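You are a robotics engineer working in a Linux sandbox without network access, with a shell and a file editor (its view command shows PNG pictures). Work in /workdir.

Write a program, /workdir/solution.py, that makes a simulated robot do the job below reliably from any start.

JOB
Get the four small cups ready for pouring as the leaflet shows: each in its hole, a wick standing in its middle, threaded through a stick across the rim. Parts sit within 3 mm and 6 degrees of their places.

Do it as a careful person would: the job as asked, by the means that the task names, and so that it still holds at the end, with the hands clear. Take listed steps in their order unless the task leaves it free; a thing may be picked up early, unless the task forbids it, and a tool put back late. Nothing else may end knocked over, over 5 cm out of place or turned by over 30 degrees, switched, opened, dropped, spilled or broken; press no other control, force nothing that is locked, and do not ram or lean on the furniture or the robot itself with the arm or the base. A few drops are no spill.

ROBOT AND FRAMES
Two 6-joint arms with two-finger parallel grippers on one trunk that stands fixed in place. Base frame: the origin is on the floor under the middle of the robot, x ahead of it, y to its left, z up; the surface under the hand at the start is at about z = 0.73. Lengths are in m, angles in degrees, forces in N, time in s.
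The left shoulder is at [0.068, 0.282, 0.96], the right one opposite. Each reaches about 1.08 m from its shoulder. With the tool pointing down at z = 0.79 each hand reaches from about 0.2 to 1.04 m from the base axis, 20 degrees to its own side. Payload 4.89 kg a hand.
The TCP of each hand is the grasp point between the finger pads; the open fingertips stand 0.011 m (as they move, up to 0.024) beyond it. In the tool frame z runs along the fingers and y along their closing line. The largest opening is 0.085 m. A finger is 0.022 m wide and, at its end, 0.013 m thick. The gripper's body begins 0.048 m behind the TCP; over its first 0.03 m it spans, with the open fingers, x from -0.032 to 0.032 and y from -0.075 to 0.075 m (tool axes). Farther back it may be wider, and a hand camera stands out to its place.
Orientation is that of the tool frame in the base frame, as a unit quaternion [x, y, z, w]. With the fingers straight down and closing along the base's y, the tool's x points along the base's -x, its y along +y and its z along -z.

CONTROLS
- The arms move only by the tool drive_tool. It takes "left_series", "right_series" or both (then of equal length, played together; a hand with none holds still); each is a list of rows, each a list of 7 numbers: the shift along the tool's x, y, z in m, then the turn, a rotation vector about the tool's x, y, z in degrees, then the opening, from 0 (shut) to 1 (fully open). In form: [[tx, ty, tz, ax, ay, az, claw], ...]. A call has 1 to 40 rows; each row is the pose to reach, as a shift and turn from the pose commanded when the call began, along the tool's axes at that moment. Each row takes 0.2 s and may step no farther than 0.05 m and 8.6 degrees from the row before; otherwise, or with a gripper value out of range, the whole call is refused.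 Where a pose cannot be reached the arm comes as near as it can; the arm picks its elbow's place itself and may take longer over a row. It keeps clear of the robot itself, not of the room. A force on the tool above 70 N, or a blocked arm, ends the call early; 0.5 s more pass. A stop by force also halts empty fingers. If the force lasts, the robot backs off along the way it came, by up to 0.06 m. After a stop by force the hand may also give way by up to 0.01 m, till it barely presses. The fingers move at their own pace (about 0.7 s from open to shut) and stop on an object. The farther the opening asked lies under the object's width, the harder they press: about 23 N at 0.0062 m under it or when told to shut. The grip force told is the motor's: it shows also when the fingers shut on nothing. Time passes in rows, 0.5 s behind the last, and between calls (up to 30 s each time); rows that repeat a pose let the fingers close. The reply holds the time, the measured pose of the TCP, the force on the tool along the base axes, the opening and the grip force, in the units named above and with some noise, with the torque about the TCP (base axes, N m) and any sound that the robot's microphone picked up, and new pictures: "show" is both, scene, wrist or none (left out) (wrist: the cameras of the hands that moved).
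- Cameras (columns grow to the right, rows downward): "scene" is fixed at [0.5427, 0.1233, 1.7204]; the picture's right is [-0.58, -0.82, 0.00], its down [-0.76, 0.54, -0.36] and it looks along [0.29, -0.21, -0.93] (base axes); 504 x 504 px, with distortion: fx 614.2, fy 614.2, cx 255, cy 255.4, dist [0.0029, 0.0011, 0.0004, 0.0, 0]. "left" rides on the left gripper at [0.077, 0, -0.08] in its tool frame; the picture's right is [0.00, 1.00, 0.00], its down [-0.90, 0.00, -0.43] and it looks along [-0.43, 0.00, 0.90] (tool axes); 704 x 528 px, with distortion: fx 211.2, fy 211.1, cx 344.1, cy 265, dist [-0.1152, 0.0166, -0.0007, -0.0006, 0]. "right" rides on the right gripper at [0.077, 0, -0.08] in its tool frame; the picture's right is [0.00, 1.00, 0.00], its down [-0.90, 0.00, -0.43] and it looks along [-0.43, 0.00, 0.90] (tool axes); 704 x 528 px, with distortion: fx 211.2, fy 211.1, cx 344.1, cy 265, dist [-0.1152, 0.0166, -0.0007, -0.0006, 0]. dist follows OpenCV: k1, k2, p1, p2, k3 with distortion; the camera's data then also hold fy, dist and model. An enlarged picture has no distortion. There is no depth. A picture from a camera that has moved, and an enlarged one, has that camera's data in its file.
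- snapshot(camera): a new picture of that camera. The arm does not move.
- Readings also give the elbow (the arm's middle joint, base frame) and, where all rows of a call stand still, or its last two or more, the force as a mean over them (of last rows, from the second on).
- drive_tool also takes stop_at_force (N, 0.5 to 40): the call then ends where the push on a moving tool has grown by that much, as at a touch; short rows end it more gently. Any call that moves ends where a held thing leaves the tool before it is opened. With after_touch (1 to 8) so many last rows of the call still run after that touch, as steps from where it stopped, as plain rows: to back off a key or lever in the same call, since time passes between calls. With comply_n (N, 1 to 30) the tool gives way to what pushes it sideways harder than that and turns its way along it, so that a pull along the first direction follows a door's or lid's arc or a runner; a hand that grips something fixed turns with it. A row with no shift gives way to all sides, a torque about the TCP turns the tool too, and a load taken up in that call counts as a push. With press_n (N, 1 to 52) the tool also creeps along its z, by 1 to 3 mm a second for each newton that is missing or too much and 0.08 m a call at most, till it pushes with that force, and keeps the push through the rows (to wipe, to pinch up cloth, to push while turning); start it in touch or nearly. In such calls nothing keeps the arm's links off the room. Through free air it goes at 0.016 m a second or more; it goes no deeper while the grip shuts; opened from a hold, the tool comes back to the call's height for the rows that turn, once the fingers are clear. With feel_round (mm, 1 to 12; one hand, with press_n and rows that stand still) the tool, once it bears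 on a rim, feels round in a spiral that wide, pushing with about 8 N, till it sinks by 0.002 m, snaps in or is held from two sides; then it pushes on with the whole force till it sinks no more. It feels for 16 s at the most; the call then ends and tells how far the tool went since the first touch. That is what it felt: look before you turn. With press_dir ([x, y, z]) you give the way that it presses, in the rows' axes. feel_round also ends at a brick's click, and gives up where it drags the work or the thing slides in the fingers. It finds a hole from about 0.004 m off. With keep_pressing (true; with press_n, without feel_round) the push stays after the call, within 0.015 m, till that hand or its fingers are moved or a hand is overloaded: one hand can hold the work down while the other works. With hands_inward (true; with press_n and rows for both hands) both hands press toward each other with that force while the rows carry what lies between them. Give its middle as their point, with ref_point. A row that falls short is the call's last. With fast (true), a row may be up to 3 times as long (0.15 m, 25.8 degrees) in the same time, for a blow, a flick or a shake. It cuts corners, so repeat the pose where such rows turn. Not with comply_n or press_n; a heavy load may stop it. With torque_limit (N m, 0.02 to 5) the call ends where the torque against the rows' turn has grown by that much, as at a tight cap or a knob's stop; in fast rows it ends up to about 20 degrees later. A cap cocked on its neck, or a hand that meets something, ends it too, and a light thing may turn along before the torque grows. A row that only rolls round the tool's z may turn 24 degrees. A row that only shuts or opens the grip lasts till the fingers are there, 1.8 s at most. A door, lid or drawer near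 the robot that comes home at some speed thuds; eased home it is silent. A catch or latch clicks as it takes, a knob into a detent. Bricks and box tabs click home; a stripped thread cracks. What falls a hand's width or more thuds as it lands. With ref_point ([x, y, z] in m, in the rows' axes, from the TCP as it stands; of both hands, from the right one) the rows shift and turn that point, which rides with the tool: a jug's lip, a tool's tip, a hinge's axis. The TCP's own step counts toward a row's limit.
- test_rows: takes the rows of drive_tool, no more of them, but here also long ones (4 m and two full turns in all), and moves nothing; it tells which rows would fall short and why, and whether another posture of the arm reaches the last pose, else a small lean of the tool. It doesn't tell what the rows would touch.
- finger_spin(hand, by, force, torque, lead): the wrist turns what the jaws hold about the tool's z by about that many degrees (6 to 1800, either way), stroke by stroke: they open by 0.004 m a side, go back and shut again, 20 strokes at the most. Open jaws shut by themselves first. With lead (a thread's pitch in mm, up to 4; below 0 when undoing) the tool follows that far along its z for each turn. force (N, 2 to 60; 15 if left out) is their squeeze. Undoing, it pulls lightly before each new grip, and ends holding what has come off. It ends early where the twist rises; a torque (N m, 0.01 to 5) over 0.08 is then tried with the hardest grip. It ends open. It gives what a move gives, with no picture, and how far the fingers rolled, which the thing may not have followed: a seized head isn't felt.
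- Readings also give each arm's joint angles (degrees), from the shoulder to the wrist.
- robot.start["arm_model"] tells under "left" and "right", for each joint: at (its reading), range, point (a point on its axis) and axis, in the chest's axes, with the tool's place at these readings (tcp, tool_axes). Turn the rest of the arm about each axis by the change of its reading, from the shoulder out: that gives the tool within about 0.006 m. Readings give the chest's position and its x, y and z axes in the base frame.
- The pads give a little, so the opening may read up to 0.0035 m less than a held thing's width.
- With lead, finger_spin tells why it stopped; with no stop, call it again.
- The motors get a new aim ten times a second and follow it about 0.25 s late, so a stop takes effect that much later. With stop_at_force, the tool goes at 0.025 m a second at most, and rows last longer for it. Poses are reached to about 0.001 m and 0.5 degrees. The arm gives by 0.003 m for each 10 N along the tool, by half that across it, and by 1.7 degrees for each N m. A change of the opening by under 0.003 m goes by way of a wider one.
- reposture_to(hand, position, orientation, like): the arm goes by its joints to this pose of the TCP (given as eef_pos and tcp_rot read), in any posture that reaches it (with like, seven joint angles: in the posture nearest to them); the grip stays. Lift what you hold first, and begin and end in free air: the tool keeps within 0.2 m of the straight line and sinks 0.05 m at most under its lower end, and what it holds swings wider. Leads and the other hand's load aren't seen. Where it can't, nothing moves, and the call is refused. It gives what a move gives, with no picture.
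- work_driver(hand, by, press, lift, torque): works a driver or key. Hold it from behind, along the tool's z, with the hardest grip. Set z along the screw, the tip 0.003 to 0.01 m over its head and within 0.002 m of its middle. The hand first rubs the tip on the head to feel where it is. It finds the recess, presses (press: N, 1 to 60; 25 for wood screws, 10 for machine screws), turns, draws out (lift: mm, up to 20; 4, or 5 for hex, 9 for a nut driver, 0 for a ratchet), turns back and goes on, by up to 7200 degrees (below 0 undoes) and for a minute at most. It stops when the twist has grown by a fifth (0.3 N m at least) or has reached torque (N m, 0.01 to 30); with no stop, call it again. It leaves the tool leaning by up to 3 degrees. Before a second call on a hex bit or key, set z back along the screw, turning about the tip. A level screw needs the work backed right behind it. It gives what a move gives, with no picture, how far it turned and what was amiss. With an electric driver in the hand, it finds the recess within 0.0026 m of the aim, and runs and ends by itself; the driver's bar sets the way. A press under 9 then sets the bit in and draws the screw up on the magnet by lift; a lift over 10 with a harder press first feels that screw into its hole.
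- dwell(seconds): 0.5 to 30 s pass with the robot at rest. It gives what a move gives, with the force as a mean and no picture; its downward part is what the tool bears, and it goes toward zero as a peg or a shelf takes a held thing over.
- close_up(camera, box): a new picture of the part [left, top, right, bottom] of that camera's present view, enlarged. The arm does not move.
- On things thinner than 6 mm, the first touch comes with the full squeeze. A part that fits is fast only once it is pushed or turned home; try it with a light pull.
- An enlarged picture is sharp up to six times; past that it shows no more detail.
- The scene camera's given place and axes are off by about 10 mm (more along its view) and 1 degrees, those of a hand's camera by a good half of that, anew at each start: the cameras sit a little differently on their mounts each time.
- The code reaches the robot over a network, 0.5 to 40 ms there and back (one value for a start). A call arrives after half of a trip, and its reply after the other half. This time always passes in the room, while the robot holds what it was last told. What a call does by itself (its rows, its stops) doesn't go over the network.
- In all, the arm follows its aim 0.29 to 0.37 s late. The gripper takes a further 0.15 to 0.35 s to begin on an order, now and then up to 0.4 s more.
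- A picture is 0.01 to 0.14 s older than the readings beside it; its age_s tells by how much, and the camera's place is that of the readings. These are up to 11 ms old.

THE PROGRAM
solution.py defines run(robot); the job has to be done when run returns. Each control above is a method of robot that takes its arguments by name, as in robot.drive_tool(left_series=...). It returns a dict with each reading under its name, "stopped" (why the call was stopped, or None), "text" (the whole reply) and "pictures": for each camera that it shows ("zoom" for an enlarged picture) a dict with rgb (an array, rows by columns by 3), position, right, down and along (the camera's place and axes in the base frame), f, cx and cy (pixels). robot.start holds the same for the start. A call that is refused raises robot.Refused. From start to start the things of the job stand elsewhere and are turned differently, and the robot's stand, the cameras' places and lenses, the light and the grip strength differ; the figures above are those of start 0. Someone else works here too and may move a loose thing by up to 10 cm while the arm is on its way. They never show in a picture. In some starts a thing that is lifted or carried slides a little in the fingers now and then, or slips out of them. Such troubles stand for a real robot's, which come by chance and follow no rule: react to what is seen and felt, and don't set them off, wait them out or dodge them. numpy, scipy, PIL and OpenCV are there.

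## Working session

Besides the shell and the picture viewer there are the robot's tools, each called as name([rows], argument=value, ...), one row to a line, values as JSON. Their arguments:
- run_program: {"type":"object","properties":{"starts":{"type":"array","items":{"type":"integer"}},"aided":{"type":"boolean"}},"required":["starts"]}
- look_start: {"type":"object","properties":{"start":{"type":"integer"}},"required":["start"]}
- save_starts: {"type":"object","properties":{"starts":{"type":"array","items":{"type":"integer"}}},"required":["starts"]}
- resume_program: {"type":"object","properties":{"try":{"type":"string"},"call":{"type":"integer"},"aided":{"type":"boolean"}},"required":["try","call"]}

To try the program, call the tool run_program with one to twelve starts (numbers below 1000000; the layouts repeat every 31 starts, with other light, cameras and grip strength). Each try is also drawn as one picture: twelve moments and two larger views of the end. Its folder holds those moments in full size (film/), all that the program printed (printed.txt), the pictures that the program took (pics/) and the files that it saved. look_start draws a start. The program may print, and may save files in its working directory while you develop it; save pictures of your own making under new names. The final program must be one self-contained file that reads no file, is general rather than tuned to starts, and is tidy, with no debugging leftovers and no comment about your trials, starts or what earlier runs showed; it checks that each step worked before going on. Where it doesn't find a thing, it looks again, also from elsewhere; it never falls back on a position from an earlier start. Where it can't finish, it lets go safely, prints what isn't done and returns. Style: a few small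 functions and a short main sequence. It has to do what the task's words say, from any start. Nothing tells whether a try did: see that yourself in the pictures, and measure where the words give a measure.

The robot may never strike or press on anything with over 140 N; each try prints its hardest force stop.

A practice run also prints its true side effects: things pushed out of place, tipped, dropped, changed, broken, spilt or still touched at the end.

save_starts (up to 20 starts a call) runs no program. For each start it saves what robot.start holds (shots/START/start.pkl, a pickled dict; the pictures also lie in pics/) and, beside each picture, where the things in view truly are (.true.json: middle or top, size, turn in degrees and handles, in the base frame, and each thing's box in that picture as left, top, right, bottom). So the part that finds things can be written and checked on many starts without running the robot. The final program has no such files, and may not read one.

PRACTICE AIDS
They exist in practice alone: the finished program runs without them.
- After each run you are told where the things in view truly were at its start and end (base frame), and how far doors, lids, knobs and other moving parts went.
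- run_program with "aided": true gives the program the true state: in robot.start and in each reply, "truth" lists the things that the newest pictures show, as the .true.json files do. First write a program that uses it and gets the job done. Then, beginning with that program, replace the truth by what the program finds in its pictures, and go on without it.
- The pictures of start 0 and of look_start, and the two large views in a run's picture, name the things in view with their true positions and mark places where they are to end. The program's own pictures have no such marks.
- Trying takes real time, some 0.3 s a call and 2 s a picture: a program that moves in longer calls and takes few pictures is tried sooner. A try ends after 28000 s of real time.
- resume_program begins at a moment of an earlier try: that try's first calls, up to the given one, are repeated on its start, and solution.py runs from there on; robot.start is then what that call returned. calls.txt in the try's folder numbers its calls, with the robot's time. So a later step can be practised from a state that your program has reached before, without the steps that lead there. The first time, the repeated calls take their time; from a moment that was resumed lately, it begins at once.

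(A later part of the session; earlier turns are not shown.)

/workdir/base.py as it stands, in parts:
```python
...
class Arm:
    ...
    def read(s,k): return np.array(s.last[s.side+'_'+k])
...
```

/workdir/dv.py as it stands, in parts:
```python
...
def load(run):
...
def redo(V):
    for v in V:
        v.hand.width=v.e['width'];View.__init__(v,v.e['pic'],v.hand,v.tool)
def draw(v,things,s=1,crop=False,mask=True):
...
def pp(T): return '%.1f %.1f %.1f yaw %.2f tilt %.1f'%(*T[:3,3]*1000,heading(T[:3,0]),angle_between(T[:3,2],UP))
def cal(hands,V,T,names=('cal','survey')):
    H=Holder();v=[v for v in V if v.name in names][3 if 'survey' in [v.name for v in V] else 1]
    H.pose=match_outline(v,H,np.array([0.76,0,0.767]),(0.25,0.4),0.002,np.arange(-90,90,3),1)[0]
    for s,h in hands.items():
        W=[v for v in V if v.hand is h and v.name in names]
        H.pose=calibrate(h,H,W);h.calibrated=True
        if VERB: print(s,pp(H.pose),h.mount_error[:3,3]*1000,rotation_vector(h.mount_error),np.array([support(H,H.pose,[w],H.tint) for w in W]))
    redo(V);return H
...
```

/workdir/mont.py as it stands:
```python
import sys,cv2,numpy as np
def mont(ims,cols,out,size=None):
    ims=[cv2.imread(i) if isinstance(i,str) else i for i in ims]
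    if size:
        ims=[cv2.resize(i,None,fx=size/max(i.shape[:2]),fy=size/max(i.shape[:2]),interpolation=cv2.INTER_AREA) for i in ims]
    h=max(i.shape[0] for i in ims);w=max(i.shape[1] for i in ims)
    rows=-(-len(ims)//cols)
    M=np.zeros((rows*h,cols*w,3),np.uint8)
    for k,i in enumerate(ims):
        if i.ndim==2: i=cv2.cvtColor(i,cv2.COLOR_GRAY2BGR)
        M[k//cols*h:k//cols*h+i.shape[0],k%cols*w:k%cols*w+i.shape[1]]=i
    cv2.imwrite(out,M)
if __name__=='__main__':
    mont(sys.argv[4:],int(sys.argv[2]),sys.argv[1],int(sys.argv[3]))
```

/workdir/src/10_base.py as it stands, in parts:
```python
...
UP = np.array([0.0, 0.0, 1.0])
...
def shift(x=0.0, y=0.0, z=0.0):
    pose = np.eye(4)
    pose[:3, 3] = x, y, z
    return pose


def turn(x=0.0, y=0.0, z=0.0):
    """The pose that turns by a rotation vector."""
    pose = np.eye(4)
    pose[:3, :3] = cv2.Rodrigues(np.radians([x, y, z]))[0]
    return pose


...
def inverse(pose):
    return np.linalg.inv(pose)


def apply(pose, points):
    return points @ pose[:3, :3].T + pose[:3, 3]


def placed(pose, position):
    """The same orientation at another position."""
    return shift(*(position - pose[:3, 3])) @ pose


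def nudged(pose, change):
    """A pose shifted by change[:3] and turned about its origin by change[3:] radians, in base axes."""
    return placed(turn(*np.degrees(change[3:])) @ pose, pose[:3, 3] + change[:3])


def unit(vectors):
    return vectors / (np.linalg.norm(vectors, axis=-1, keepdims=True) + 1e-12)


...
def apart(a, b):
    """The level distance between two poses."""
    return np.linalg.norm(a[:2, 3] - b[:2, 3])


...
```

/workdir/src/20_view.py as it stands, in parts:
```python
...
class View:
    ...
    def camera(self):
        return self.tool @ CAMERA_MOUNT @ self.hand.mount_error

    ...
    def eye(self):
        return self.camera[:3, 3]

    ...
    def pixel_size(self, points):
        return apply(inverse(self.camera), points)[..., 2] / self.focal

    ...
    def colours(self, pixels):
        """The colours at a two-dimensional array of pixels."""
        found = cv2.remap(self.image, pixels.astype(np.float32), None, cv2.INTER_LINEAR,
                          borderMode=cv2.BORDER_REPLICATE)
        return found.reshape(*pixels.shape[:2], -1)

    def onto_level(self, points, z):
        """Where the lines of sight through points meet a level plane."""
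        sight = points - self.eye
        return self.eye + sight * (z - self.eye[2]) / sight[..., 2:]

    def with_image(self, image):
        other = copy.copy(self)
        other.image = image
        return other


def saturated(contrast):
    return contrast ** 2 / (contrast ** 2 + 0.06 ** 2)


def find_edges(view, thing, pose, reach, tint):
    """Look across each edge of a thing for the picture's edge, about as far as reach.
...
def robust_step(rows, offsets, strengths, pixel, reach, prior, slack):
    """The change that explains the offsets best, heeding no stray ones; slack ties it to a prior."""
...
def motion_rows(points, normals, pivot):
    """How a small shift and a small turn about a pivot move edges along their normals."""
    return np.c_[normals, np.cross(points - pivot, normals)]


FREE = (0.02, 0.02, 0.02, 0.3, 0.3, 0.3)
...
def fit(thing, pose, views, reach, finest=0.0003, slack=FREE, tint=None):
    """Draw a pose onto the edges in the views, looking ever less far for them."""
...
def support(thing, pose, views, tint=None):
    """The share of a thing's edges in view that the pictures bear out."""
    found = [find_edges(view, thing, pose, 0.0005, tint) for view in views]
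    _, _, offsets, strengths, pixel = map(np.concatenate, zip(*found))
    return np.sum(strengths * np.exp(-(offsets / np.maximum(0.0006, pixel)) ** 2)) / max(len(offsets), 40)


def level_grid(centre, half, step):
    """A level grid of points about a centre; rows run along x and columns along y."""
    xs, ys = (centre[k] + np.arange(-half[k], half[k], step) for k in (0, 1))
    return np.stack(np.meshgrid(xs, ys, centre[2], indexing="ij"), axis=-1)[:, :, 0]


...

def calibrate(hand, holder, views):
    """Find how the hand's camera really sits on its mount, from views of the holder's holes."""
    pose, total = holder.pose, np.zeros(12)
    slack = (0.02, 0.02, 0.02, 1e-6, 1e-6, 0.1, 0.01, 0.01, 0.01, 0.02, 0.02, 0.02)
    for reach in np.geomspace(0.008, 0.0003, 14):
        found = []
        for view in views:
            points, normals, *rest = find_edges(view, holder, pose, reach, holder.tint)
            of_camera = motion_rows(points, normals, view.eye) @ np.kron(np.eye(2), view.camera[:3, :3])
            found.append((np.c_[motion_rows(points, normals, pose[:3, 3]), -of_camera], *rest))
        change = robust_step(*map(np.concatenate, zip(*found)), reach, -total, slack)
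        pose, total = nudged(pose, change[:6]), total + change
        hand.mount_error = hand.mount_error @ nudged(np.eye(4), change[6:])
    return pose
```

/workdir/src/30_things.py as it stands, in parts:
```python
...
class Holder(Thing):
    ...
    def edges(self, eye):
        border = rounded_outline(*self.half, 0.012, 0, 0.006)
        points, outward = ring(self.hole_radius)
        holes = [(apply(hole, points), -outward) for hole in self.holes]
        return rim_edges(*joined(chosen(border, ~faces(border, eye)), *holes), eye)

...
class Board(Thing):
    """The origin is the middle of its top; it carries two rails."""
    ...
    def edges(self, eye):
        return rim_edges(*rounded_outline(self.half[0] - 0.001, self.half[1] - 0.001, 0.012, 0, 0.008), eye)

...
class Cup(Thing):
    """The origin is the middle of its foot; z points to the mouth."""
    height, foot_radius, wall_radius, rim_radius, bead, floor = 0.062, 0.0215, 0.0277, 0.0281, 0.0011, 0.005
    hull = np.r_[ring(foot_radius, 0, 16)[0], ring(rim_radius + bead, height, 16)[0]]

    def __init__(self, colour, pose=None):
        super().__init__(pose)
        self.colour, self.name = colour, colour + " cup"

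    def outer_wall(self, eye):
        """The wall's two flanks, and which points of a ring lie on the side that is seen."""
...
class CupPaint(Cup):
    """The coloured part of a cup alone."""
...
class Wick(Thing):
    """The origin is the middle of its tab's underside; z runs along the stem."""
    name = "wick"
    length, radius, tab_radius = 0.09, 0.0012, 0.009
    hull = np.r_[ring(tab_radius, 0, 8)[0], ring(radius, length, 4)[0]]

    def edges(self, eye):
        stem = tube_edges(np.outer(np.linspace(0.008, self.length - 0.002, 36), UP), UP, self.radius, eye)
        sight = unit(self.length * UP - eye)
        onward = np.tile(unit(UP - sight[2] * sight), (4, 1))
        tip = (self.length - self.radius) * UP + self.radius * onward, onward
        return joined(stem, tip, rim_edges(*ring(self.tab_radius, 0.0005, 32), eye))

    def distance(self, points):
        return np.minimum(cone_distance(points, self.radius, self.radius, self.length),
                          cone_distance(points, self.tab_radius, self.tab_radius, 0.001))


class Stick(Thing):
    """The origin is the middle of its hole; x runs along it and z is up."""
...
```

View /workdir/v/a.png

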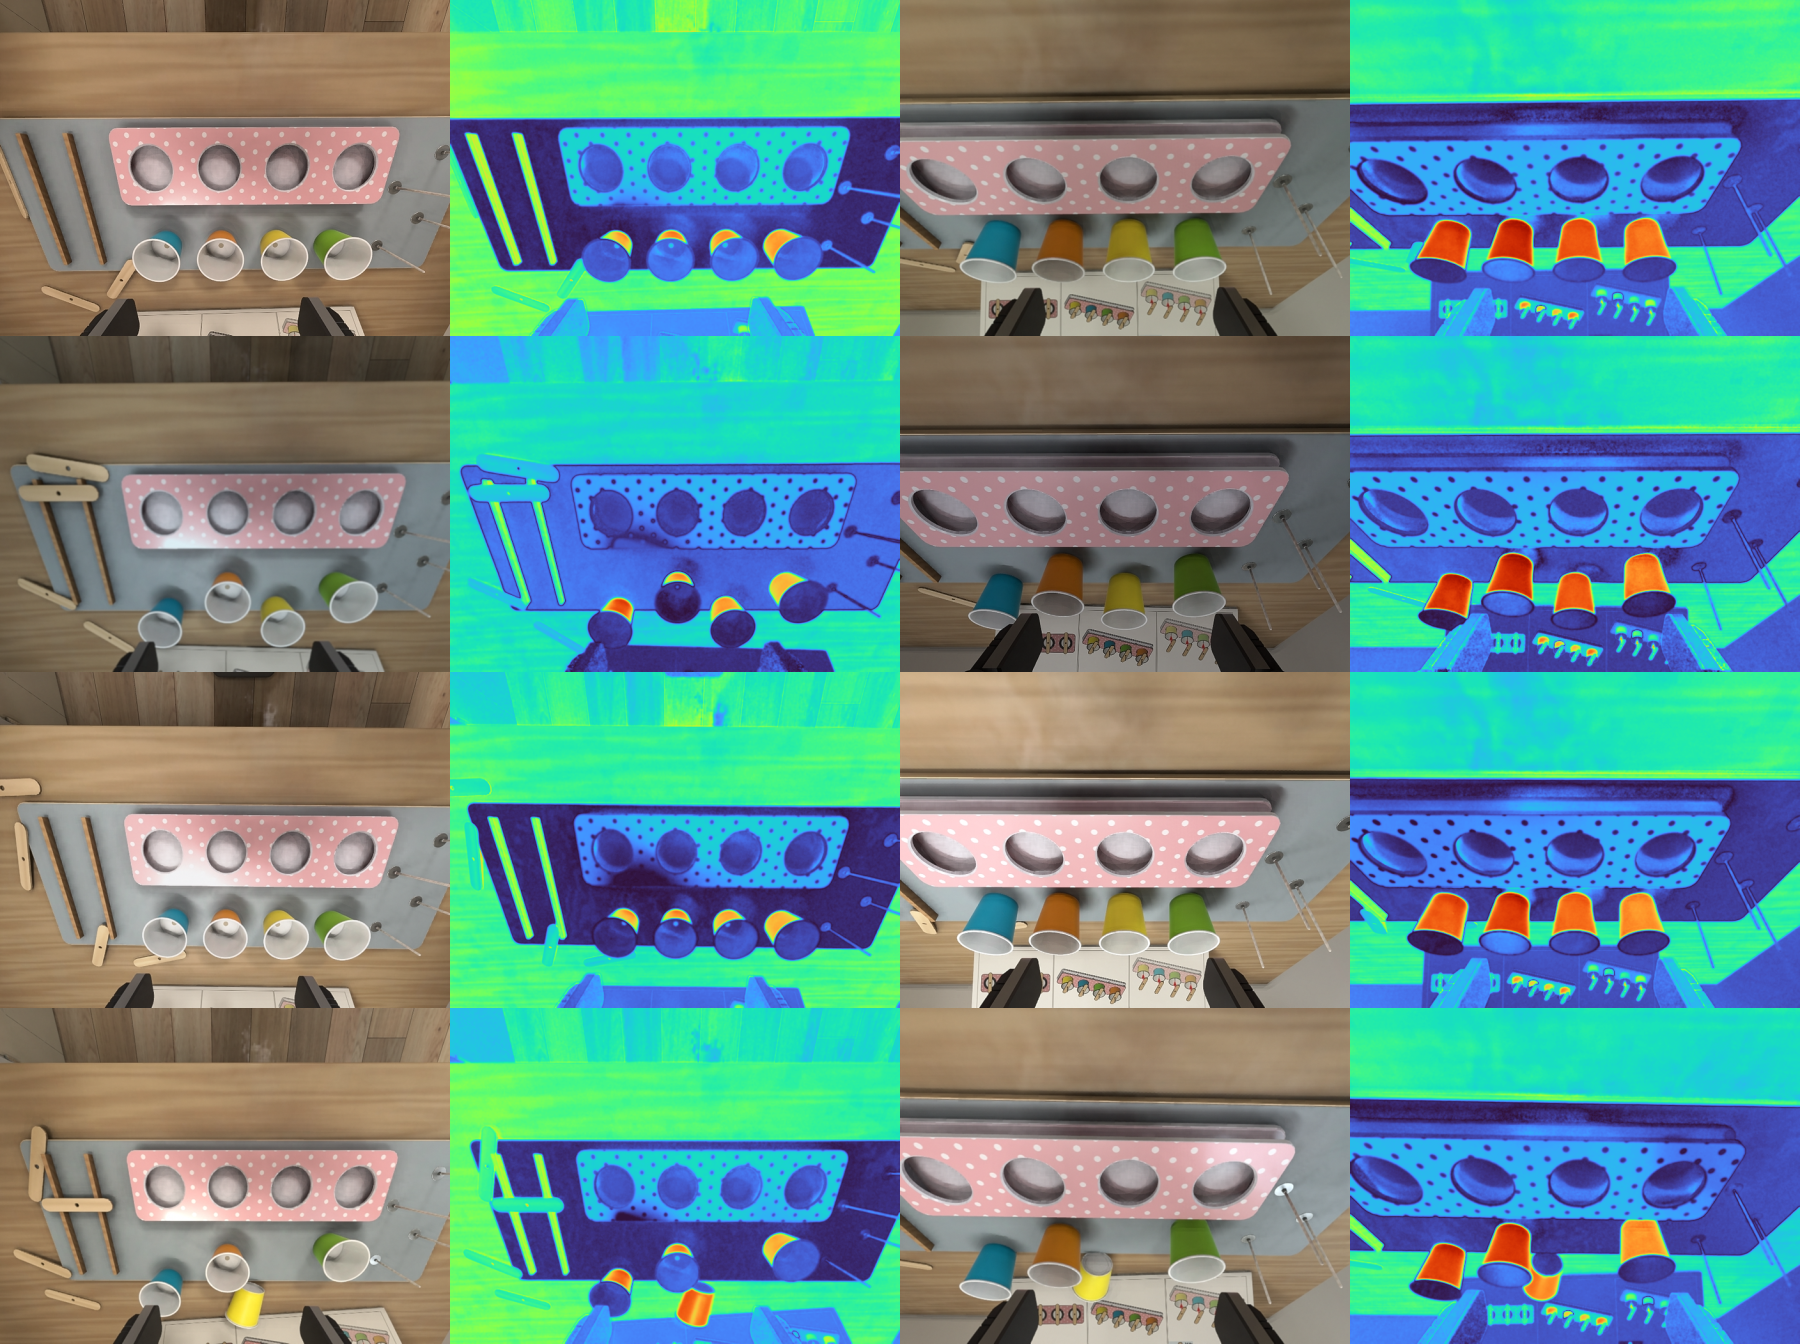

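```bash
cd /workdir && python3 - <<'E'
import re
s=open('src/20_view.py').read()
a=s.index('def level_grid');b=s.index('def calibrate')
s=s[:a]+'''class Area:
    """A level grid of cells about a centre; rows run along x and columns along y."""

    def __init__(self, centre, half, step):
        self.centre, self.step = np.array(centre), step
        self.corner = self.centre - [*half, 0]
        self.shape = [int(2 * length / step) + 1 for length in half]

    def resample(self, view, image, rise=0.0):
        """An image of a view as seen from straight above, with zeros where the view shows nothing."""
        lens = np.array([[view.focal, 0, view.centre[0]], [0, view.focal, view.centre[1]], [0, 0, 1]])
        cells = np.c_[[0, self.step, 0, 0], [self.step, 0, 0, 0], [*self.corner + rise * UP, 1]]
        return cv2.warpPerspective(image, lens @ inverse(view.camera)[:3] @ cells, self.shape[::-1],
                                   flags=cv2.INTER_LINEAR | cv2.WARP_INVERSE_MAP)

    def peaks(self, scores, count, spacing):
        """The cells and positions of the highest scores, no two nearer than spacing."""
        scores, found, gap = scores.copy(), [], int(spacing / self.step)
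        for _ in range(count):
            row, column = np.unravel_index(np.argmax(scores), scores.shape)
            found.append(((row, column), self.corner + self.step * np.array([row, column, 0])))
            scores[max(row - gap, 0):row + gap + 1, max(column - gap, 0):column + gap + 1] = -np.inf
        return found


def match_outline(view, thing, area, yaws, count):
    """The likeliest level poses of a thing, from sliding its outline over the view as seen from above."""
    plan = cv2.GaussianBlur(area.resample(view, view.image @ np.float32(thing.tint)), (0, 0), 1.2)
    slopes = np.stack(np.gradient(plan)) * cv2.erode(area.resample(view, view.clear), np.ones((9, 9)))
    slopes /= np.linalg.norm(slopes, axis=0) + 0.012
    maps = []
    for yaw in yaws:
        pose = shift(*area.centre) @ turn(z=yaw)
        points, normals = thing.edges(apply(inverse(pose), view.eye))
        on_plan = view.onto_level(apply(pose, points), area.centre[2])
        inward = unit(view.onto_level(apply(pose, points - 1e-4 * normals), area.centre[2]) - on_plan)
        cells = np.round((on_plan - area.centre)[:, :2] / area.step).astype(int)
        size = np.abs(cells).max(axis=0)
        kernels = np.zeros((2, *(2 * size + 1)), np.float32)
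        for axis in (0, 1):
            np.add.at(kernels[axis], tuple((cells + size).T), inward[:, axis] / len(cells))
        maps.append(sum(cv2.filter2D(slopes[axis], -1, kernels[axis], borderType=cv2.BORDER_CONSTANT)
                        for axis in (0, 1)))
    best = np.argmax(maps, axis=0)
    return [shift(*position) @ turn(z=yaws[best[cell]])
            for cell, position in area.peaks(np.max(maps, axis=0), count, 0.02)]


'''+s[b:]
open('src/20_view.py','w').write(s)
s=open('dv.py').read()
s=s.replace("match_outline(v,H,np.array([0.76,0,0.767]),(0.25,0.4),0.002,np.arange(-90,90,3),1)","match_outline(v,H,Area([0.76,0,0.767],(0.25,0.4),0.002),np.arange(-90,90,3),1)")
open('dv.py','w').write(s)
E
cat > src/40_find.py <<'E'


# ---------------------------------------------------------------- finding the things

CUP_HUES = {"orange": (29, 11, 0.64), "green": (84, 19, 0.42), "blue": (192, 22, 0.42), "yellow": (51, 11, 0.45)}


def best_fit(thing, starts, views, reach, enough=1.0, **options):
    """The best supported of the fits from several starts, as (support, pose)."""
    best = 0.0, None
    for start in starts:
        pose = fit(thing, start, views, reach, **options)
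        best = max(best, (support(thing, pose, views, options.get("tint")), pose), key=lambda pair: pair[0])
        if best[0] > enough:
            break
    return best


def distinct(candidates, least, spacing):
    """The well supported poses among (support, pose) pairs, best first and each place once."""
    poses = []
    for share, pose in sorted(candidates, key=lambda pair: -pair[0]):
        if share > least and all(apart(pose, other) > spacing for other in poses):
            poses.append(pose)
    return poses


def painted(view, colour):
    """The view with an image of how much each pixel looks like the paint of a cup."""
    middle, spread, least = CUP_HUES[colour]
    hue, saturation, value = cv2.split(cv2.cvtColor(view.image, cv2.COLOR_RGB2HSV))
    likeness = np.exp(-((hue - middle) / spread) ** 4) * np.clip((saturation - least) / 0.16 + 0.5, 0, 1)
    return view.with_image(cv2.GaussianBlur(likeness * (value > 0.15), (0, 0), 1.0))


def find_cup(colour, views, area):
    """The pose of the cup of a colour, standing or lying, or None."""
    paints, area = [painted(view, colour) for view in views], area.raised(Cup.height / 2)
    amount = cv2.GaussianBlur(sum(area.resample(view, view.image) for view in paints), (0, 0), 0.012 / area.step)
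    attitudes = [np.eye(4), turn(y=180)] + [turn(z=yaw) @ turn(y=83) for yaw in range(0, 360, 45)]
    starts = [shift(*position) @ attitude @ shift(z=-Cup.height / 2)
              for _, position in area.peaks(amount, 2, 0.04) for attitude in attitudes]
    share, pose = best_fit(CupPaint(colour), starts, paints, 0.012, 0.6, finest=0.001, tint=(1.0,))
    print(colour, share)
    return fit(Cup(colour), pose, views, 0.001) if share > 0.25 else None


def find_sticks(views, area):
    """The poses of the sticks that lie on the table, the board or its rails."""
    stick, area, candidates = Stick(), area.raised(0.012), []
    for view in views:
        for guess in match_outline(view, stick, area, np.arange(-90, 90, 5), 6):
            if any(share > 0.5 and np.linalg.norm(np.subtract(*view.pixels(np.array([pose, guess])[:, :3, 3])))
                   * view.pixel_size(guess[:3, 3]) < 0.008 for share, pose in candidates):
                continue
            starts = [placed(guess, view.onto_level(guess[:3, 3], area.centre[2] + rise) - UP * stick.thickness / 2)
                      for rise in (0.0, -0.009, 0.011)]
            candidates.append(best_fit(stick, starts, views, 0.003, 0.65, tint=stick.tint))
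    print(np.array(sorted([c[0] for c in candidates])[::-1]))
    return distinct(candidates, 0.3, 0.012)


def upright_ridges(view, level):
    """An image of how much each pixel looks like part of a thin upright stem that stands on a level."""
    pixels = np.stack(np.meshgrid(*map(np.arange, view.clear.shape[::-1])), axis=-1)
    sights = np.dstack([(pixels - view.centre) / view.focal, np.ones(view.clear.shape)]) @ view.camera[:3, :3].T
    points = view.eye + sights * (level + Wick.length / 2 - view.eye[2]) / np.minimum(sights[..., 2:], -0.1)
    across = view.pixels(points + 2.2 * Wick.radius * unit(np.cross(sights, UP))) - pixels
    left, right = (view.image - view.colours(pixels + side * across) for side in (-1, 1))
    return np.float32(saturated(np.sqrt(np.maximum(np.mean(left * right, axis=2), 0))) * view.clear)


def find_wicks(views, area):
    """The poses of the wicks that stand on the table or the board."""
    wick, ridges = Wick(), [upright_ridges(view, area.centre[2]) for view in views]
    evidence = sum(area.resample(view, image, rise) for view, image in zip(views, ridges)
                   for rise in np.linspace(0.015, wick.length - 0.003, 16))
    candidates = [best_fit(wick, [shift(*position + rise * UP) for rise in (Board.height, 0)], views, 0.001, 0.5,
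                           slack=(0.01, 0.01, 0.001, 0.03, 0.03, 0.03))
                  for _, position in area.peaks(evidence, 12, 0.012)]
    print(np.array([c[0] for c in candidates]), np.array([evidence[c] for c, _ in area.peaks(evidence, 12, 0.012)]))
    return distinct(candidates, 0.3, 0.012)
E
python3 - <<'E'
s=open('/workdir/src/20_view.py').read()
s=s.replace('''        self.centre, self.step = np.array(centre), step
        self.corner = self.centre - [*half, 0]
        self.shape = [int(2 * length / step) + 1 for length in half]
''','''        self.centre, self.half, self.step = np.array(centre), half, step
        self.corner = self.centre - [*half, 0]
        self.shape = [int(2 * length / step) + 1 for length in half]

    def raised(self, rise, step=0.002):
        return Area(self.centre + rise * UP, self.half, step)
''')
open('/workdir/src/20_view.py','w').write(s)
E
cat > t4.py <<'E'
import dv
from dv import *
dv.VERB=False
def err(name,P,T,off=0):
    c=P[:3,3]+off*P[:3,2];t=min([t for t in T if name in t['name']],key=lambda t:np.linalg.norm(c-t['centre']))
    print('   ',name,pp(P),'err',(c-t['centre'])*1000,'true yaw/tilt',t['yaw'],t['tilt'])
for run in sys.argv[1:] or('007_start0','007_start6','007_start10','007_start17'):
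    hands,V,T=load(run);H=cal(hands,V,T);print('==',run)
    A=Area(H.position+[0.05,-0.05,-0.037],(0.23,0.45),0.001);S=[]
    t=time.time()
    for c in CUP_HUES:
        P=find_cup(c,V,A)
        if P is not None: err('paper cup',P,T,0.031);S.append(Cup(c,P))
    print(time.time()-t);t=time.time()
    for P in find_sticks(V[3:6],A): err('stick',P,T);S.append(Stick(P))
    print(time.time()-t);t=time.time()
    for P in find_wicks(V[6:],A): err('wick',P,T,0.045);S.append(Wick(P))
    print(time.time()-t)
mont([draw(V[k],S,1.25) for k in (4,7,8,9)],2,'v/a.png')
E
python3 t4.py
```

```text
== 007_start0
orange 0.4664555516417138
    paper cup 894.2 -46.5 740.0 yaw 0.00 tilt 1.0 err [-1.35 -0.33  0.97] true yaw/tilt 0.0 0
green 0.5703484173048528
    paper cup 894.1 119.2 739.7 yaw 40.29 tilt 0.8 err [-1.35 -0.84  0.72] true yaw/tilt 40.0 0
blue 0.5925108508372876
    paper cup 894.2 -129.1 740.1 yaw -43.50 tilt 1.0 err [-1.31  0.06  1.1 ] true yaw/tilt 80.0 0
yellow 0.5277630583075429
    paper cup 894.0 36.2 740.1 yaw -1.27 tilt 0.9 err [-1.45 -0.76  1.12] true yaw/tilt 120.0 0
19.503338098526
[0.94 0.92 0.9  0.83 0.49 0.43 0.42 0.41 0.4  0.39 0.37 0.29]
    stick 704.8 -357.1 731.6 yaw -78.73 tilt 4.3 err [-0.15 -0.07 -0.41] true yaw/tilt 101.0 0
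    stick 999.8 -315.9 731.4 yaw 62.25 tilt 0.4 err [ 0.83 -0.88 -0.65] true yaw/tilt -118.0 0
    stick 957.3 -214.9 738.3 yaw -38.40 tilt 8.8 err [-0.67  0.12  0.33] true yaw/tilt -39.0 9
    stick 802.6 -332.0 735.8 yaw -0.30 tilt 30.5 err [-0.37 -0.02 -0.17] true yaw/tilt 0.0 33
    stick 935.0 -197.1 741.8 yaw -38.82 tilt 8.3 err [-23.04  17.94   3.77] true yaw/tilt -39.0 9
    stick 820.7 -28.0 765.6 yaw -87.97 tilt 11.0 err [-137.35  187.04   27.62] true yaw/tilt -39.0 9
    stick 820.6 1.6 765.8 yaw -88.15 tilt 9.9 err [-137.42  216.59   27.8 ] true yaw/tilt -39.0 9
    stick 752.7 -82.6 766.3 yaw -90.14 tilt 3.5 err [-205.29  132.41   28.31] true yaw/tilt -39.0 9
    stick 821.4 -121.8 761.9 yaw -90.58 tilt 6.5 err [-136.59   93.2    23.89] true yaw/tilt -39.0 9
    stick 822.0 -80.6 758.4 yaw -88.41 tilt 9.9 err [-136.    134.41   20.44] true yaw/tilt -39.0 9
2.8052165508270264
[0.69 0.66 0.65 0.3  0.68 0.29 0.26 0.31 0.28 0.26 0.28 0.29] [62.68 59.66 53.51 45.83 43.31 43.13 42.35 41.78 41.47 37.96 36.7  36.4 ]
    wick 812.9 197.1 739.6 yaw 0.00 tilt 0.1 err [-0.17  0.09  0.62] true yaw/tilt 0.0 0
    wick 770.1 245.3 739.0 yaw 0.00 tilt 0.8 err [ 0.04  0.94 -0.05] true yaw/tilt 0.0 0
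    wick 898.9 197.2 739.8 yaw -0.00 tilt 0.2 err [-0.21  0.06  0.76] true yaw/tilt 0.0 0
    wick 856.2 245.2 739.4 yaw -0.00 tilt 0.9 err [0.48 0.83 0.41] true yaw/tilt 0.0 0
    wick 733.2 129.9 730.1 yaw 0.00 tilt 0.3 err [-80.   -66.95  -8.89] true yaw/tilt 0.0 0
2.1979477405548096
== 007_start6
orange 0.39906952573295396
    paper cup 844.8 -146.5 738.4 yaw 0.01 tilt 0.9 err [-0.75 -0.45 -0.64] true yaw/tilt 0.0 0
green 0.5176342165694346
    paper cup 844.9 19.2 738.4 yaw -0.03 tilt 0.8 err [-0.52 -0.82 -0.6 ] true yaw/tilt 40.0 0
blue 0.571195648745694
    paper cup 888.3 -242.3 737.7 yaw 0.01 tilt 1.2 err [-0.33 -0.39 -1.32] true yaw/tilt -17.0 0
yellow 0.49456072292633363
    paper cup 885.6 -68.9 739.0 yaw -0.04 tilt 0.9 err [-0.83  0.04 -0.05] true yaw/tilt 10.0 0
16.99016523361206
[0.83 0.8  0.8  0.8  0.79 0.48 0.4  0.4  0.39 0.39]
    stick 860.4 -440.4 733.6 yaw 65.92 tilt 8.3 err [ 1.37 -2.39 -5.41] true yaw/tilt 66.0 9
    stick 950.6 -361.2 729.6 yaw 50.41 tilt 1.7 err [ 0.64 -1.19 -2.35] true yaw/tilt -130.0 0
    stick 684.3 -347.6 736.6 yaw 81.22 tilt 0.4 err [-0.74 -0.59 -3.44] true yaw/tilt 81.0 0
    stick 712.6 -360.6 749.1 yaw -90.12 tilt 1.1 err [-0.39 -0.65 -2.91] true yaw/tilt -90.0 0
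    stick 712.4 -341.9 767.9 yaw -90.05 tilt 17.1 err [-0.64 18.12 15.93] true yaw/tilt -90.0 0
    stick 772.2 -222.7 758.5 yaw -91.44 tilt 8.9 err [ 59.18 137.32   6.51] true yaw/tilt -90.0 0
    stick 771.7 -97.7 763.2 yaw -88.15 tilt 11.1 err [ 86.68 249.35  23.22] true yaw/tilt 81.0 0
    stick 770.6 -184.6 766.0 yaw -89.33 tilt 6.5 err [ 57.58 175.41  14.03] true yaw/tilt -90.0 0
    stick 770.1 -123.9 769.4 yaw -87.96 tilt 11.1 err [ 85.14 223.1   29.37] true yaw/tilt 81.0 0
2.505542039871216
[0.63 0.61 0.65 0.34 0.36 0.32 0.33 0.31 0.38 0.35 0.31 0.38] [60.37 52.54 50.93 50.26 49.61 48.05 47.23 46.92 46.05 45.91 45.48 45.09]
    wick 806.1 144.5 738.4 yaw -0.00 tilt 0.4 err [ 0.31 -0.29 -0.57] true yaw/tilt 0.0 0
    wick 763.4 97.4 737.3 yaw -0.00 tilt 0.3 err [ 0.52  0.53 -1.65] true yaw/tilt 0.0 0
    wick 849.1 96.8 738.5 yaw 0.00 tilt 0.1 err [ 0.23 -0.19 -0.53] true yaw/tilt 0.0 0
    wick 692.7 -141.2 728.6 yaw 0.00 tilt 0.7 err [ -70.12 -238.71  -10.41] true yaw/tilt 0.0 0
    wick 692.9 -104.4 728.2 yaw -0.00 tilt 0.3 err [ -70.17 -201.58  -10.85] true yaw/tilt 0.0 0
    wick 683.3 45.7 728.7 yaw 0.00 tilt 0.9 err [-79.15 -51.81 -10.35] true yaw/tilt 0.0 0
    wick 692.7 -154.2 737.6 yaw 0.00 tilt 0.5 err [ -70.04 -251.46   -1.42] true yaw/tilt 0.0 0
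    wick 683.5 32.3 728.4 yaw -0.00 tilt 0.3 err [-79.56 -64.92 -10.57] true yaw/tilt 0.0 0
    wick 693.1 14.5 737.5 yaw 0.00 tilt 0.5 err [-70.   -82.09  -1.5 ] true yaw/tilt 0.0 0
    wick 693.0 -19.4 737.6 yaw -0.00 tilt 0.5 err [ -70.36 -116.56   -1.37] true yaw/tilt 0.0 0
    wick 692.8 -7.1 729.0 yaw -0.00 tilt 1.2 err [ -70.25 -103.14   -9.97] true yaw/tilt 0.0 0
    wick 714.3 27.5 728.7 yaw 0.00 tilt 0.9 err [-49.01 -68.9  -10.29] true yaw/tilt 0.0 0
2.1396758556365967
== 007_start10
orange 0.40960128984201843
    paper cup 844.1 -46.4 739.2 yaw 0.01 tilt 0.6 err [-1.2  -0.38  0.25] true yaw/tilt 0.0 0
green 0.575998211049536
    paper cup 844.0 119.3 739.5 yaw -0.04 tilt 0.6 err [-1.27 -0.84  0.45] true yaw/tilt 40.0 0
blue 0.5839245278830465
    paper cup 844.3 -129.3 739.5 yaw -0.01 tilt 0.9 err [-1.15 -0.06  0.5 ] true yaw/tilt 80.0 0
yellow 0.5415901047174743
    paper cup 844.0 36.5 739.4 yaw -0.57 tilt 0.5 err [-1.31 -0.56  0.43] true yaw/tilt 120.0 0
17.465744495391846
[0.94 0.94 0.92 0.91 0.83 0.72 0.41 0.4  0.4  0.4  0.24]
    stick 663.1 -339.1 732.1 yaw -88.00 tilt 4.0 err [-0.9  -0.1   0.13] true yaw/tilt 92.0 0
    stick 892.6 -262.4 740.3 yaw -26.49 tilt 10.6 err [-0.37 -0.4   0.31] true yaw/tilt 153.0 11
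    stick 750.0 -341.3 737.3 yaw -20.31 tilt 11.6 err [-0.04 -0.26  0.29] true yaw/tilt 160.0 13
    stick 919.6 -166.0 731.5 yaw -76.13 tilt 3.1 err [-0.37  0.04 -0.52] true yaw/tilt -77.0 0
    stick 661.6 -286.9 733.7 yaw -88.43 tilt 5.3 err [-2.43 52.08  1.75] true yaw/tilt 92.0 0
    stick 769.2 -24.8 772.5 yaw -87.35 tilt 12.3 err [-150.75  141.22   40.54] true yaw/tilt -77.0 0
    stick 771.6 67.8 761.8 yaw -89.13 tilt 5.7 err [-148.4   233.78   29.82] true yaw/tilt -77.0 0
    stick 771.7 0.9 761.2 yaw -88.60 tilt 8.0 err [-148.26  166.94   29.2 ] true yaw/tilt -77.0 0
2.6344268321990967
[0.73 0.7  0.72 0.31 0.37 0.75 0.32 0.31 0.34 0.3  0.24 0.31] [59.85 58.19 55.65 48.96 48.77 47.52 47.45 45.97 45.97 41.25 40.91 39.62]
    wick 719.9 245.7 739.2 yaw 0.00 tilt 0.3 err [-0.14  0.55  0.24] true yaw/tilt 0.0 0
    wick 849.1 197.4 739.1 yaw -0.00 tilt 0.4 err [0.44 0.46 0.05] true yaw/tilt 0.0 0
    wick 806.0 245.4 739.0 yaw -0.00 tilt 0.4 err [ 0.22  0.5  -0.02] true yaw/tilt 0.0 0
    wick 763.0 197.5 739.2 yaw 0.00 tilt 0.2 err [0.05 0.44 0.24] true yaw/tilt 0.0 0
    wick 682.9 145.5 730.2 yaw 0.00 tilt 0.3 err [-79.99 -51.81  -8.78] true yaw/tilt 0.0 0
    wick 692.8 75.8 738.6 yaw 0.00 tilt 0.8 err [ -70.57 -120.73   -0.4 ] true yaw/tilt 0.0 0
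    wick 692.6 91.4 730.3 yaw 0.00 tilt 0.3 err [ -70.32 -105.83   -8.74] true yaw/tilt 0.0 0
    wick 693.0 111.3 730.8 yaw 0.01 tilt 1.3 err [-69.04 -85.99  -8.24] true yaw/tilt 0.0 0
    wick 692.7 53.1 729.9 yaw -0.00 tilt 0.3 err [ -70.57 -143.89   -9.08] true yaw/tilt 0.0 0
    wick 692.9 128.4 739.1 yaw 0.00 tilt 0.9 err [-70.63 -68.05   0.07] true yaw/tilt 0.0 0
    wick 683.1 157.7 730.1 yaw 0.00 tilt 0.5 err [-80.2  -39.13  -8.94] true yaw/tilt 0.0 0
2.2230594158172607
== 007_start17
orange 0.45290275472911223
    paper cup 894.4 -96.7 739.4 yaw 0.01 tilt 0.8 err [-1.01 -0.52  0.36] true yaw/tilt 0.0 0
green 0.5453061516571223
    paper cup 876.3 62.3 739.7 yaw 47.97 tilt 0.8 err [-1.16 -0.7   0.71] true yaw/tilt -5.0 0
blue 0.5864266172479358
    paper cup 938.8 -196.3 739.3 yaw 0.02 tilt 0.9 err [-0.7  -0.22  0.3 ] true yaw/tilt -146.0 0
yellow 0.44222611692727476
    paper cup 944.4 -54.0 752.5 yaw 1.41 tilt 84.1 err [ 0.22  1.31 -0.3 ] true yaw/tilt -68.0 83
17.989903450012207
[0.95 0.94 0.91 0.91 0.66 0.41 0.41 0.41 0.41 0.39]
    stick 810.6 -310.2 753.1 yaw -90.01 tilt 3.4 err [-0.38 -0.16  1.13] true yaw/tilt -90.0 0
    stick 983.9 -382.8 732.4 yaw 71.06 tilt 1.5 err [-0.15 -0.79  0.42] true yaw/tilt 71.0 0
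    stick 908.6 -407.4 737.6 yaw 67.94 tilt 6.5 err [-0.45 -0.39  0.61] true yaw/tilt -112.0 7
    stick 761.5 -358.0 741.4 yaw -24.61 tilt 1.5 err [-0.49 -0.02  1.43] true yaw/tilt -24.0 0
    stick 821.7 -172.5 762.1 yaw -91.24 tilt 8.0 err [ 10.65 137.52  10.1 ] true yaw/tilt -90.0 0
    stick 820.0 -74.3 770.4 yaw -87.51 tilt 12.1 err [  8.96 235.72  18.42] true yaw/tilt -90.0 0
    stick 820.9 -48.8 765.8 yaw -87.98 tilt 10.8 err [  9.93 261.2   13.84] true yaw/tilt -90.0 0
    stick 820.9 -147.5 765.8 yaw -88.74 tilt 7.6 err [  9.9  162.49  13.8 ] true yaw/tilt -90.0 0
    stick 820.9 -118.1 766.0 yaw -87.68 tilt 10.8 err [  9.93 191.89  14.02] true yaw/tilt -90.0 0
2.6740520000457764
[0.71 0.66 0.29 0.3  0.3  0.32 0.63 0.31 0.28 0.31 0.25 0.32] [63.15 49.55 48.11 48.01 47.12 46.98 45.53 44.82 43.62 42.8  42.67 42.56]
    wick 812.9 147.0 739.0 yaw -0.00 tilt 0.0 err [-0.12 -0.03  0.03] true yaw/tilt 0.0 0
    wick 899.0 147.1 738.9 yaw -0.00 tilt 0.1 err [ 0.06  0.08 -0.07] true yaw/tilt 0.0 0
    wick 855.8 195.0 739.2 yaw 0.00 tilt 0.2 err [-0.23  0.12  0.2 ] true yaw/tilt 0.0 0
    wick 742.6 23.2 739.9 yaw -0.00 tilt 0.8 err [ -70.36 -123.23    0.93] true yaw/tilt 0.0 0
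    wick 742.5 -91.0 730.5 yaw -0.00 tilt 0.1 err [ -70.39 -238.     -8.46] true yaw/tilt 0.0 0
    wick 742.1 89.1 730.5 yaw 0.00 tilt 0.5 err [-70.45 -57.73  -8.48] true yaw/tilt 0.0 0
    wick 742.5 -72.8 730.3 yaw 0.00 tilt 0.4 err [ -70.34 -219.49   -8.7 ] true yaw/tilt 0.0 0
    wick 741.6 76.3 739.7 yaw -0.00 tilt 1.1 err [-70.66 -70.19   0.72] true yaw/tilt 0.0 0
    wick 742.5 40.3 730.7 yaw 0.00 tilt 0.5 err [ -70.38 -107.09   -8.33] true yaw/tilt 0.0 0
2.6615488529205322
```

```bash
cd /workdir && cat > t5.py <<'E'
import dv
from dv import *
hands,V,T=load('005_start22');H=cal(hands,V,T)
for k,v in enumerate(V): print(k,v.name,v.hand.side,v.tool[:3,3]*1000,round(v.e['width'],4),round(v.focal))
h2,V2,T2=load('006_start22')
for s in h2: h2[s].mount_error=hands[s].mount_error;h2[s].calibrated=True
redo(V2)
for k,v in enumerate(V2): print(k,v.name,v.hand.side,v.tool[:3,3]*1000,round(v.e['width'],4),round(v.focal))
mont([v.rgb[:,:,::-1] for v in V[12:]+V2],5,'v/a.png',380)
for t in T+T2:
    if 'board' not in t['name']: print(t['name'],t['centre'],t['yaw'],t['tilt'])
E
python3 t5.py
```

```text
left 736.8 -4.6 766.8 yaw -0.35 tilt 0.0 [4.3  0.82 1.52] [-0.36 -0.59  0.69] [0.73 0.52 0.7  0.65 0.57 0.66]
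right 736.8 -4.8 767.0 yaw -0.41 tilt 0.0 [ 3.26  5.33 -0.88] [0.09 0.2  0.39] [0.72 0.46 0.71 0.62 0.71 0.43]
0 cal right [641.86  -5.29 891.63] 0.0853 443
1 cal right [729.18  -2.68 925.28] 0.0853 443
2 cal right [711.53 -75.68 906.62] 0.0853 443
3 cal right [712.12  63.44 905.81] 0.0853 443
4 cal right [652.83  50.53 887.32] 0.0853 443
5 cal right [650.6  -61.   888.58] 0.0853 443
6 cal left [640.89  -5.73 892.45] 0.0853 443
7 cal left [729.02  -3.91 925.17] 0.0853 443
8 cal left [712.28 -75.11 906.44] 0.0853 443
9 cal left [712.12  63.62 907.21] 0.0853 443
10 cal left [650.58  52.02 887.55] 0.0853 443
11 cal left [651.97 -60.63 886.58] 0.0853 443
12 cup right [ 845.13 -129.44  860.18] 0.073 708
13 cuphand right [ 844.36 -129.84  848.12] 0.0522 606
14 cuphand right [737.42 -44.57 849.78] 0.0522 606
15 cuphand right [738.29 -46.27 808.85] 0.0522 606
16 cupdone right [735.88 -44.14 870.03] 0.0724 708
17 wick left [720.12 246.07 879.51] 0.02 902
18 wickhand left [719.42 245.07 834.51] 0.002 896
19 wickhand left [719.59 245.67 917.88] 0.002 896
20 wickhand left [736.84 -44.23 920.43] 0.002 896
21 wickin left [737.46 -43.68 847.34] 0.002 896
22 wickdone left [737.28 -45.86 880.57] 0.0201 902
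0 stick right [ 672.03 -239.96  808.2 ] 0.0299 899
1 stick right [ 671.5  -239.16  762.28] 0.0299 760
2 stickhand right [ 672.89 -240.99  837.68] 0.0178 760
3 stickhand right [738.54 -74.89 881.19] 0.0178 760
4 stickhand right [738.25 -44.08 872.8 ] 0.0178 1350
5 thread right [738.06 -44.3  854.61] 0.0178 1350
6 thread right [737.92 -44.67 832.77] 0.0178 760
7 done right [737.36 -44.07 880.82] 0.0286 899
small paper cup [0.845, -0.046, 0.77] 0.0 0
long wick [0.72, 0.245, 0.784] 0.0 0
drilled craft stick [0.672, -0.24, 0.739] 162.0 9
small paper cup [0.845, 0.12, 0.77] 40.0 0
long wick [0.763, 0.197, 0.784] 0.0 0
drilled craft stick [0.913, -0.34, 0.737] -22.0 13
small paper cup [0.845, -0.129, 0.77] 80.0 0
long wick [0.806, 0.245, 0.784] 0.0 0
drilled craft stick [0.789, -0.351, 0.737] 78.0 7
small paper cup [0.845, 0.037, 0.77] 120.0 0
long wick [0.849, 0.197, 0.784] 0.0 0
drilled craft stick [0.927, -0.177, 0.732] -95.0 0
polka dot cup holder [0.737, -0.005, 0.753] -90.0 0
cup leaflet [1.07, 0.003, 0.863] -86.0 0
small paper cup [0.845, -0.13, 0.817] 78.0 0
small paper cup [0.738, -0.045, 0.819] 78.0 0
small paper cup [0.738, -0.046, 0.779] 78.0 1
small paper cup [0.738, -0.046, 0.778] 77.0 0
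long wick [0.72, 0.245, 0.867] 0.0 0
long wick [0.737, -0.045, 0.87] 0.0 0
long wick [0.738, -0.044, 0.797] 0.0 0
small paper cup [0.845, -0.046, 0.77] 0.0 0
long wick [0.738, -0.045, 0.797] -1.0 0
drilled craft stick [0.672, -0.24, 0.739] 162.0 9
small paper cup [0.845, 0.12, 0.77] 40.0 0
long wick [0.763, 0.197, 0.784] 0.0 0
drilled craft stick [0.913, -0.34, 0.737] -22.0 13
small paper cup [0.738, -0.045, 0.778] 76.0 0
long wick [0.806, 0.245, 0.784] 0.0 0
drilled craft stick [0.789, -0.351, 0.737] 78.0 7
small paper cup [0.845, 0.037, 0.77] 120.0 0
long wick [0.849, 0.197, 0.784] 0.0 0
drilled craft stick [0.927, -0.177, 0.732] -95.0 0
polka dot cup holder [0.737, -0.005, 0.753] -90.0 0
drilled craft stick [0.674, -0.241, 0.815] 162.0 13
drilled craft stick [0.739, -0.075, 0.858] 180.0 13
cup leaflet [1.07, 0.003, 0.863] -86.0 0
drilled craft stick [0.739, -0.044, 0.85] 180.0 13
drilled craft stick [0.739, -0.044, 0.832] 180.0 13
drilled craft stick [0.739, -0.045, 0.811] 180.0 5
drilled craft stick [0.739, -0.044, 0.811] 180.0 0
```

View /workdir/v/a.png

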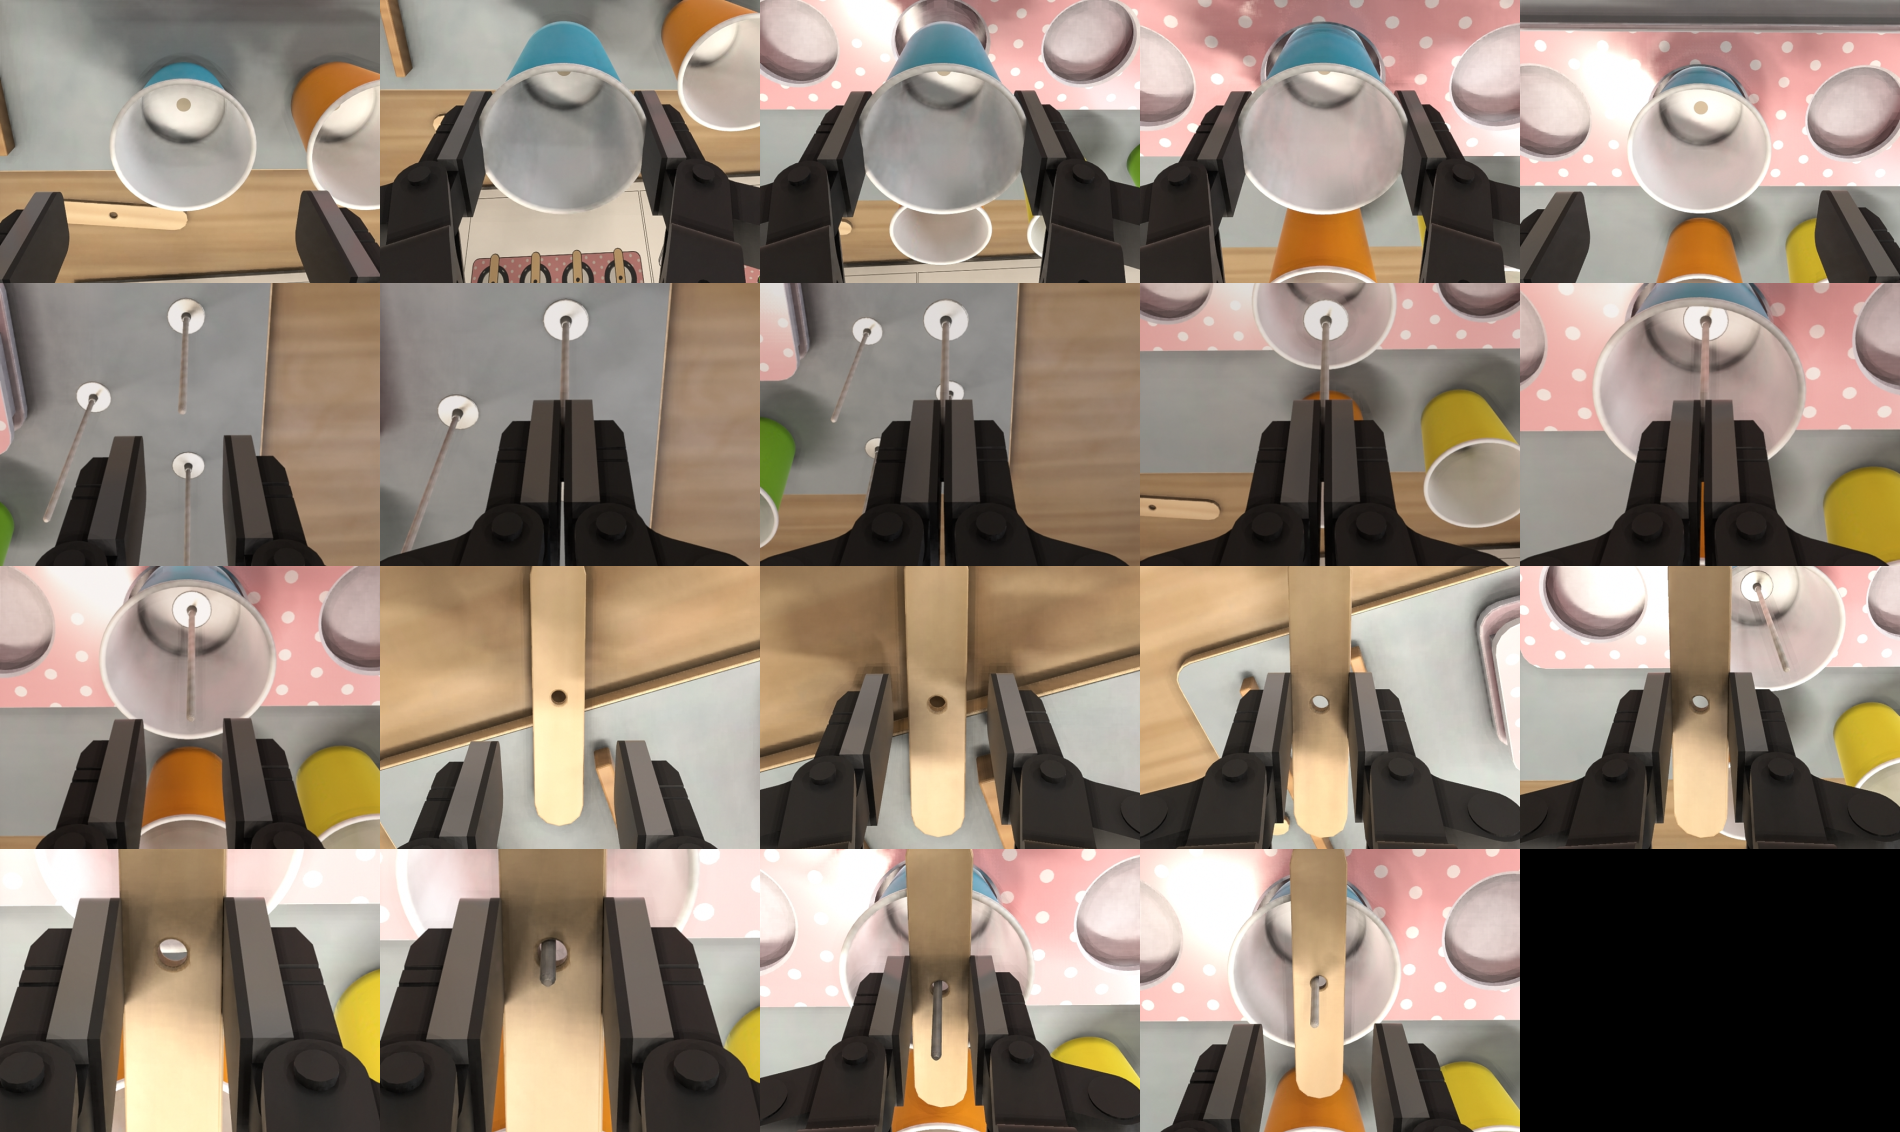

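```bash
cd /workdir && cat > dims.py <<'E'
import dv
from dv import *
dv.VERB=False
def dims(cls,names,items,tint=None,it=8,r0=0.0012,upd=None):
    # items: [thing, views, slack]
    for reach in np.geomspace(r0,0.0003,it):
        R=[];n=len(names)
        for k,(t,W,sl) in enumerate(items):
            for v in W:
                P,N,o,s,px=find_edges(v,t,t.pose,reach,tint)
                if not len(P): continue
                J=np.zeros((len(P),n+6*len(items)));J[:,n+6*k:n+6*k+6]=motion_rows(P,N,t.position)
                for j,a in enumerate(names):
                    old=getattr(cls,a);setattr(cls,a,old+2e-5)
                    if upd: upd()
                    Q=apply(t.pose,t.edges(apply(inverse(t.pose),v.eye))[0]);setattr(cls,a,old)
                    if upd: upd()
                    i=np.argmin(np.linalg.norm(P[:,None]-Q,axis=2),1);d=np.sum((Q[i]-P)*N,1)/2e-5;J[:,j]=np.where(abs(d)<2,d,0)
                R.append((J,o,s,px))
        c=robust_step(*map(np.concatenate,zip(*R)),reach,0,np.r_[[0.003]*n,np.concatenate([i[2] for i in items])])
        for j,a in enumerate(names): setattr(cls,a,getattr(cls,a)+c[j])
        if upd: upd()
        for k,(t,W,sl) in enumerate(items): t.pose=nudged(t.pose,c[n+6*k:n+6*k+6])
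    print({a:round(getattr(cls,a)*1000,2) for a in names})
    for t,W,sl in items: print('  ',pp(t.pose),round(support(t,t.pose,W,tint),2))
hands,V,T=load('005_start22');H=cal(hands,V,T)
h2,V2,T2=load('006_start22')
for s in h2: h2[s].mount_error=hands[s].mount_error;h2[s].calibrated=True
redo(V2)
XY=(.01,.01,1e-6,1e-6,1e-6,1e-6)
if __name__=='__main__':
    I=[[Cup(c,shift(0.845,y,0.739)),V[:13],XY] for c,y in(('blue',-.129),('orange',-.046),('yellow',.037),('green',.12))]
    I+=[[Cup('blue',shift(.8447,-.13,.786)),[V[13]],FREE],[Cup('blue',shift(.738,-.0458,.747)),[V[16],V[22],V[20]],XY]]
    dims(Cup,['height','foot_radius','wall_radius','rim_radius','bead'],I)
    Wk=[[Wick(shift(.72,.245,.739)),[V[17],V[18]],XY],[Wick(shift(.763,.197,.739)),[V[17],V[18],V[19]],XY],[Wick(shift(.7375,-.0445,.752)),[V[22],V2[3]],FREE]]
    dims(Wick,['length','radius','tab_radius'],Wk)
    mont([draw(V[12],[I[0][0]],2,True),draw(V[13],[I[4][0]],1.4,True),draw(V[16],[I[5][0]],2,True),draw(V[17],[Wk[0][0]],2.6,True),draw(V[22],[Wk[2][0]],2.6,True),draw(V[0],[I[1][0]],4,True)],3,'v/a.png')
E
python3 dims.py
```

```text
{'height': np.float64(62.25), 'foot_radius': np.float64(22.24), 'wall_radius': np.float64(28.68), 'rim_radius': np.float64(29.71), 'bead': np.float64(1.05)}
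   844.2 -130.1 739.0 yaw 0.00 tilt 0.0 0.71
   844.9 -46.8 739.0 yaw 0.00 tilt 0.0 0.77
   845.3 36.3 739.0 yaw -0.00 tilt 0.0 0.8
   845.8 119.3 739.0 yaw 0.00 tilt 0.0 0.77
   847.5 -128.9 783.5 yaw 0.01 tilt 1.1 0.54
   737.8 -44.7 747.0 yaw -0.00 tilt 0.0 0.74
{'length': np.float64(89.76), 'radius': np.float64(1.27), 'tab_radius': np.float64(8.66)}
   719.8 245.9 739.0 yaw 0.00 tilt 0.0 0.74
   762.5 197.9 739.0 yaw 0.00 tilt 0.0 0.75
   739.8 -43.5 746.5 yaw 0.00 tilt 0.2 0.78
```

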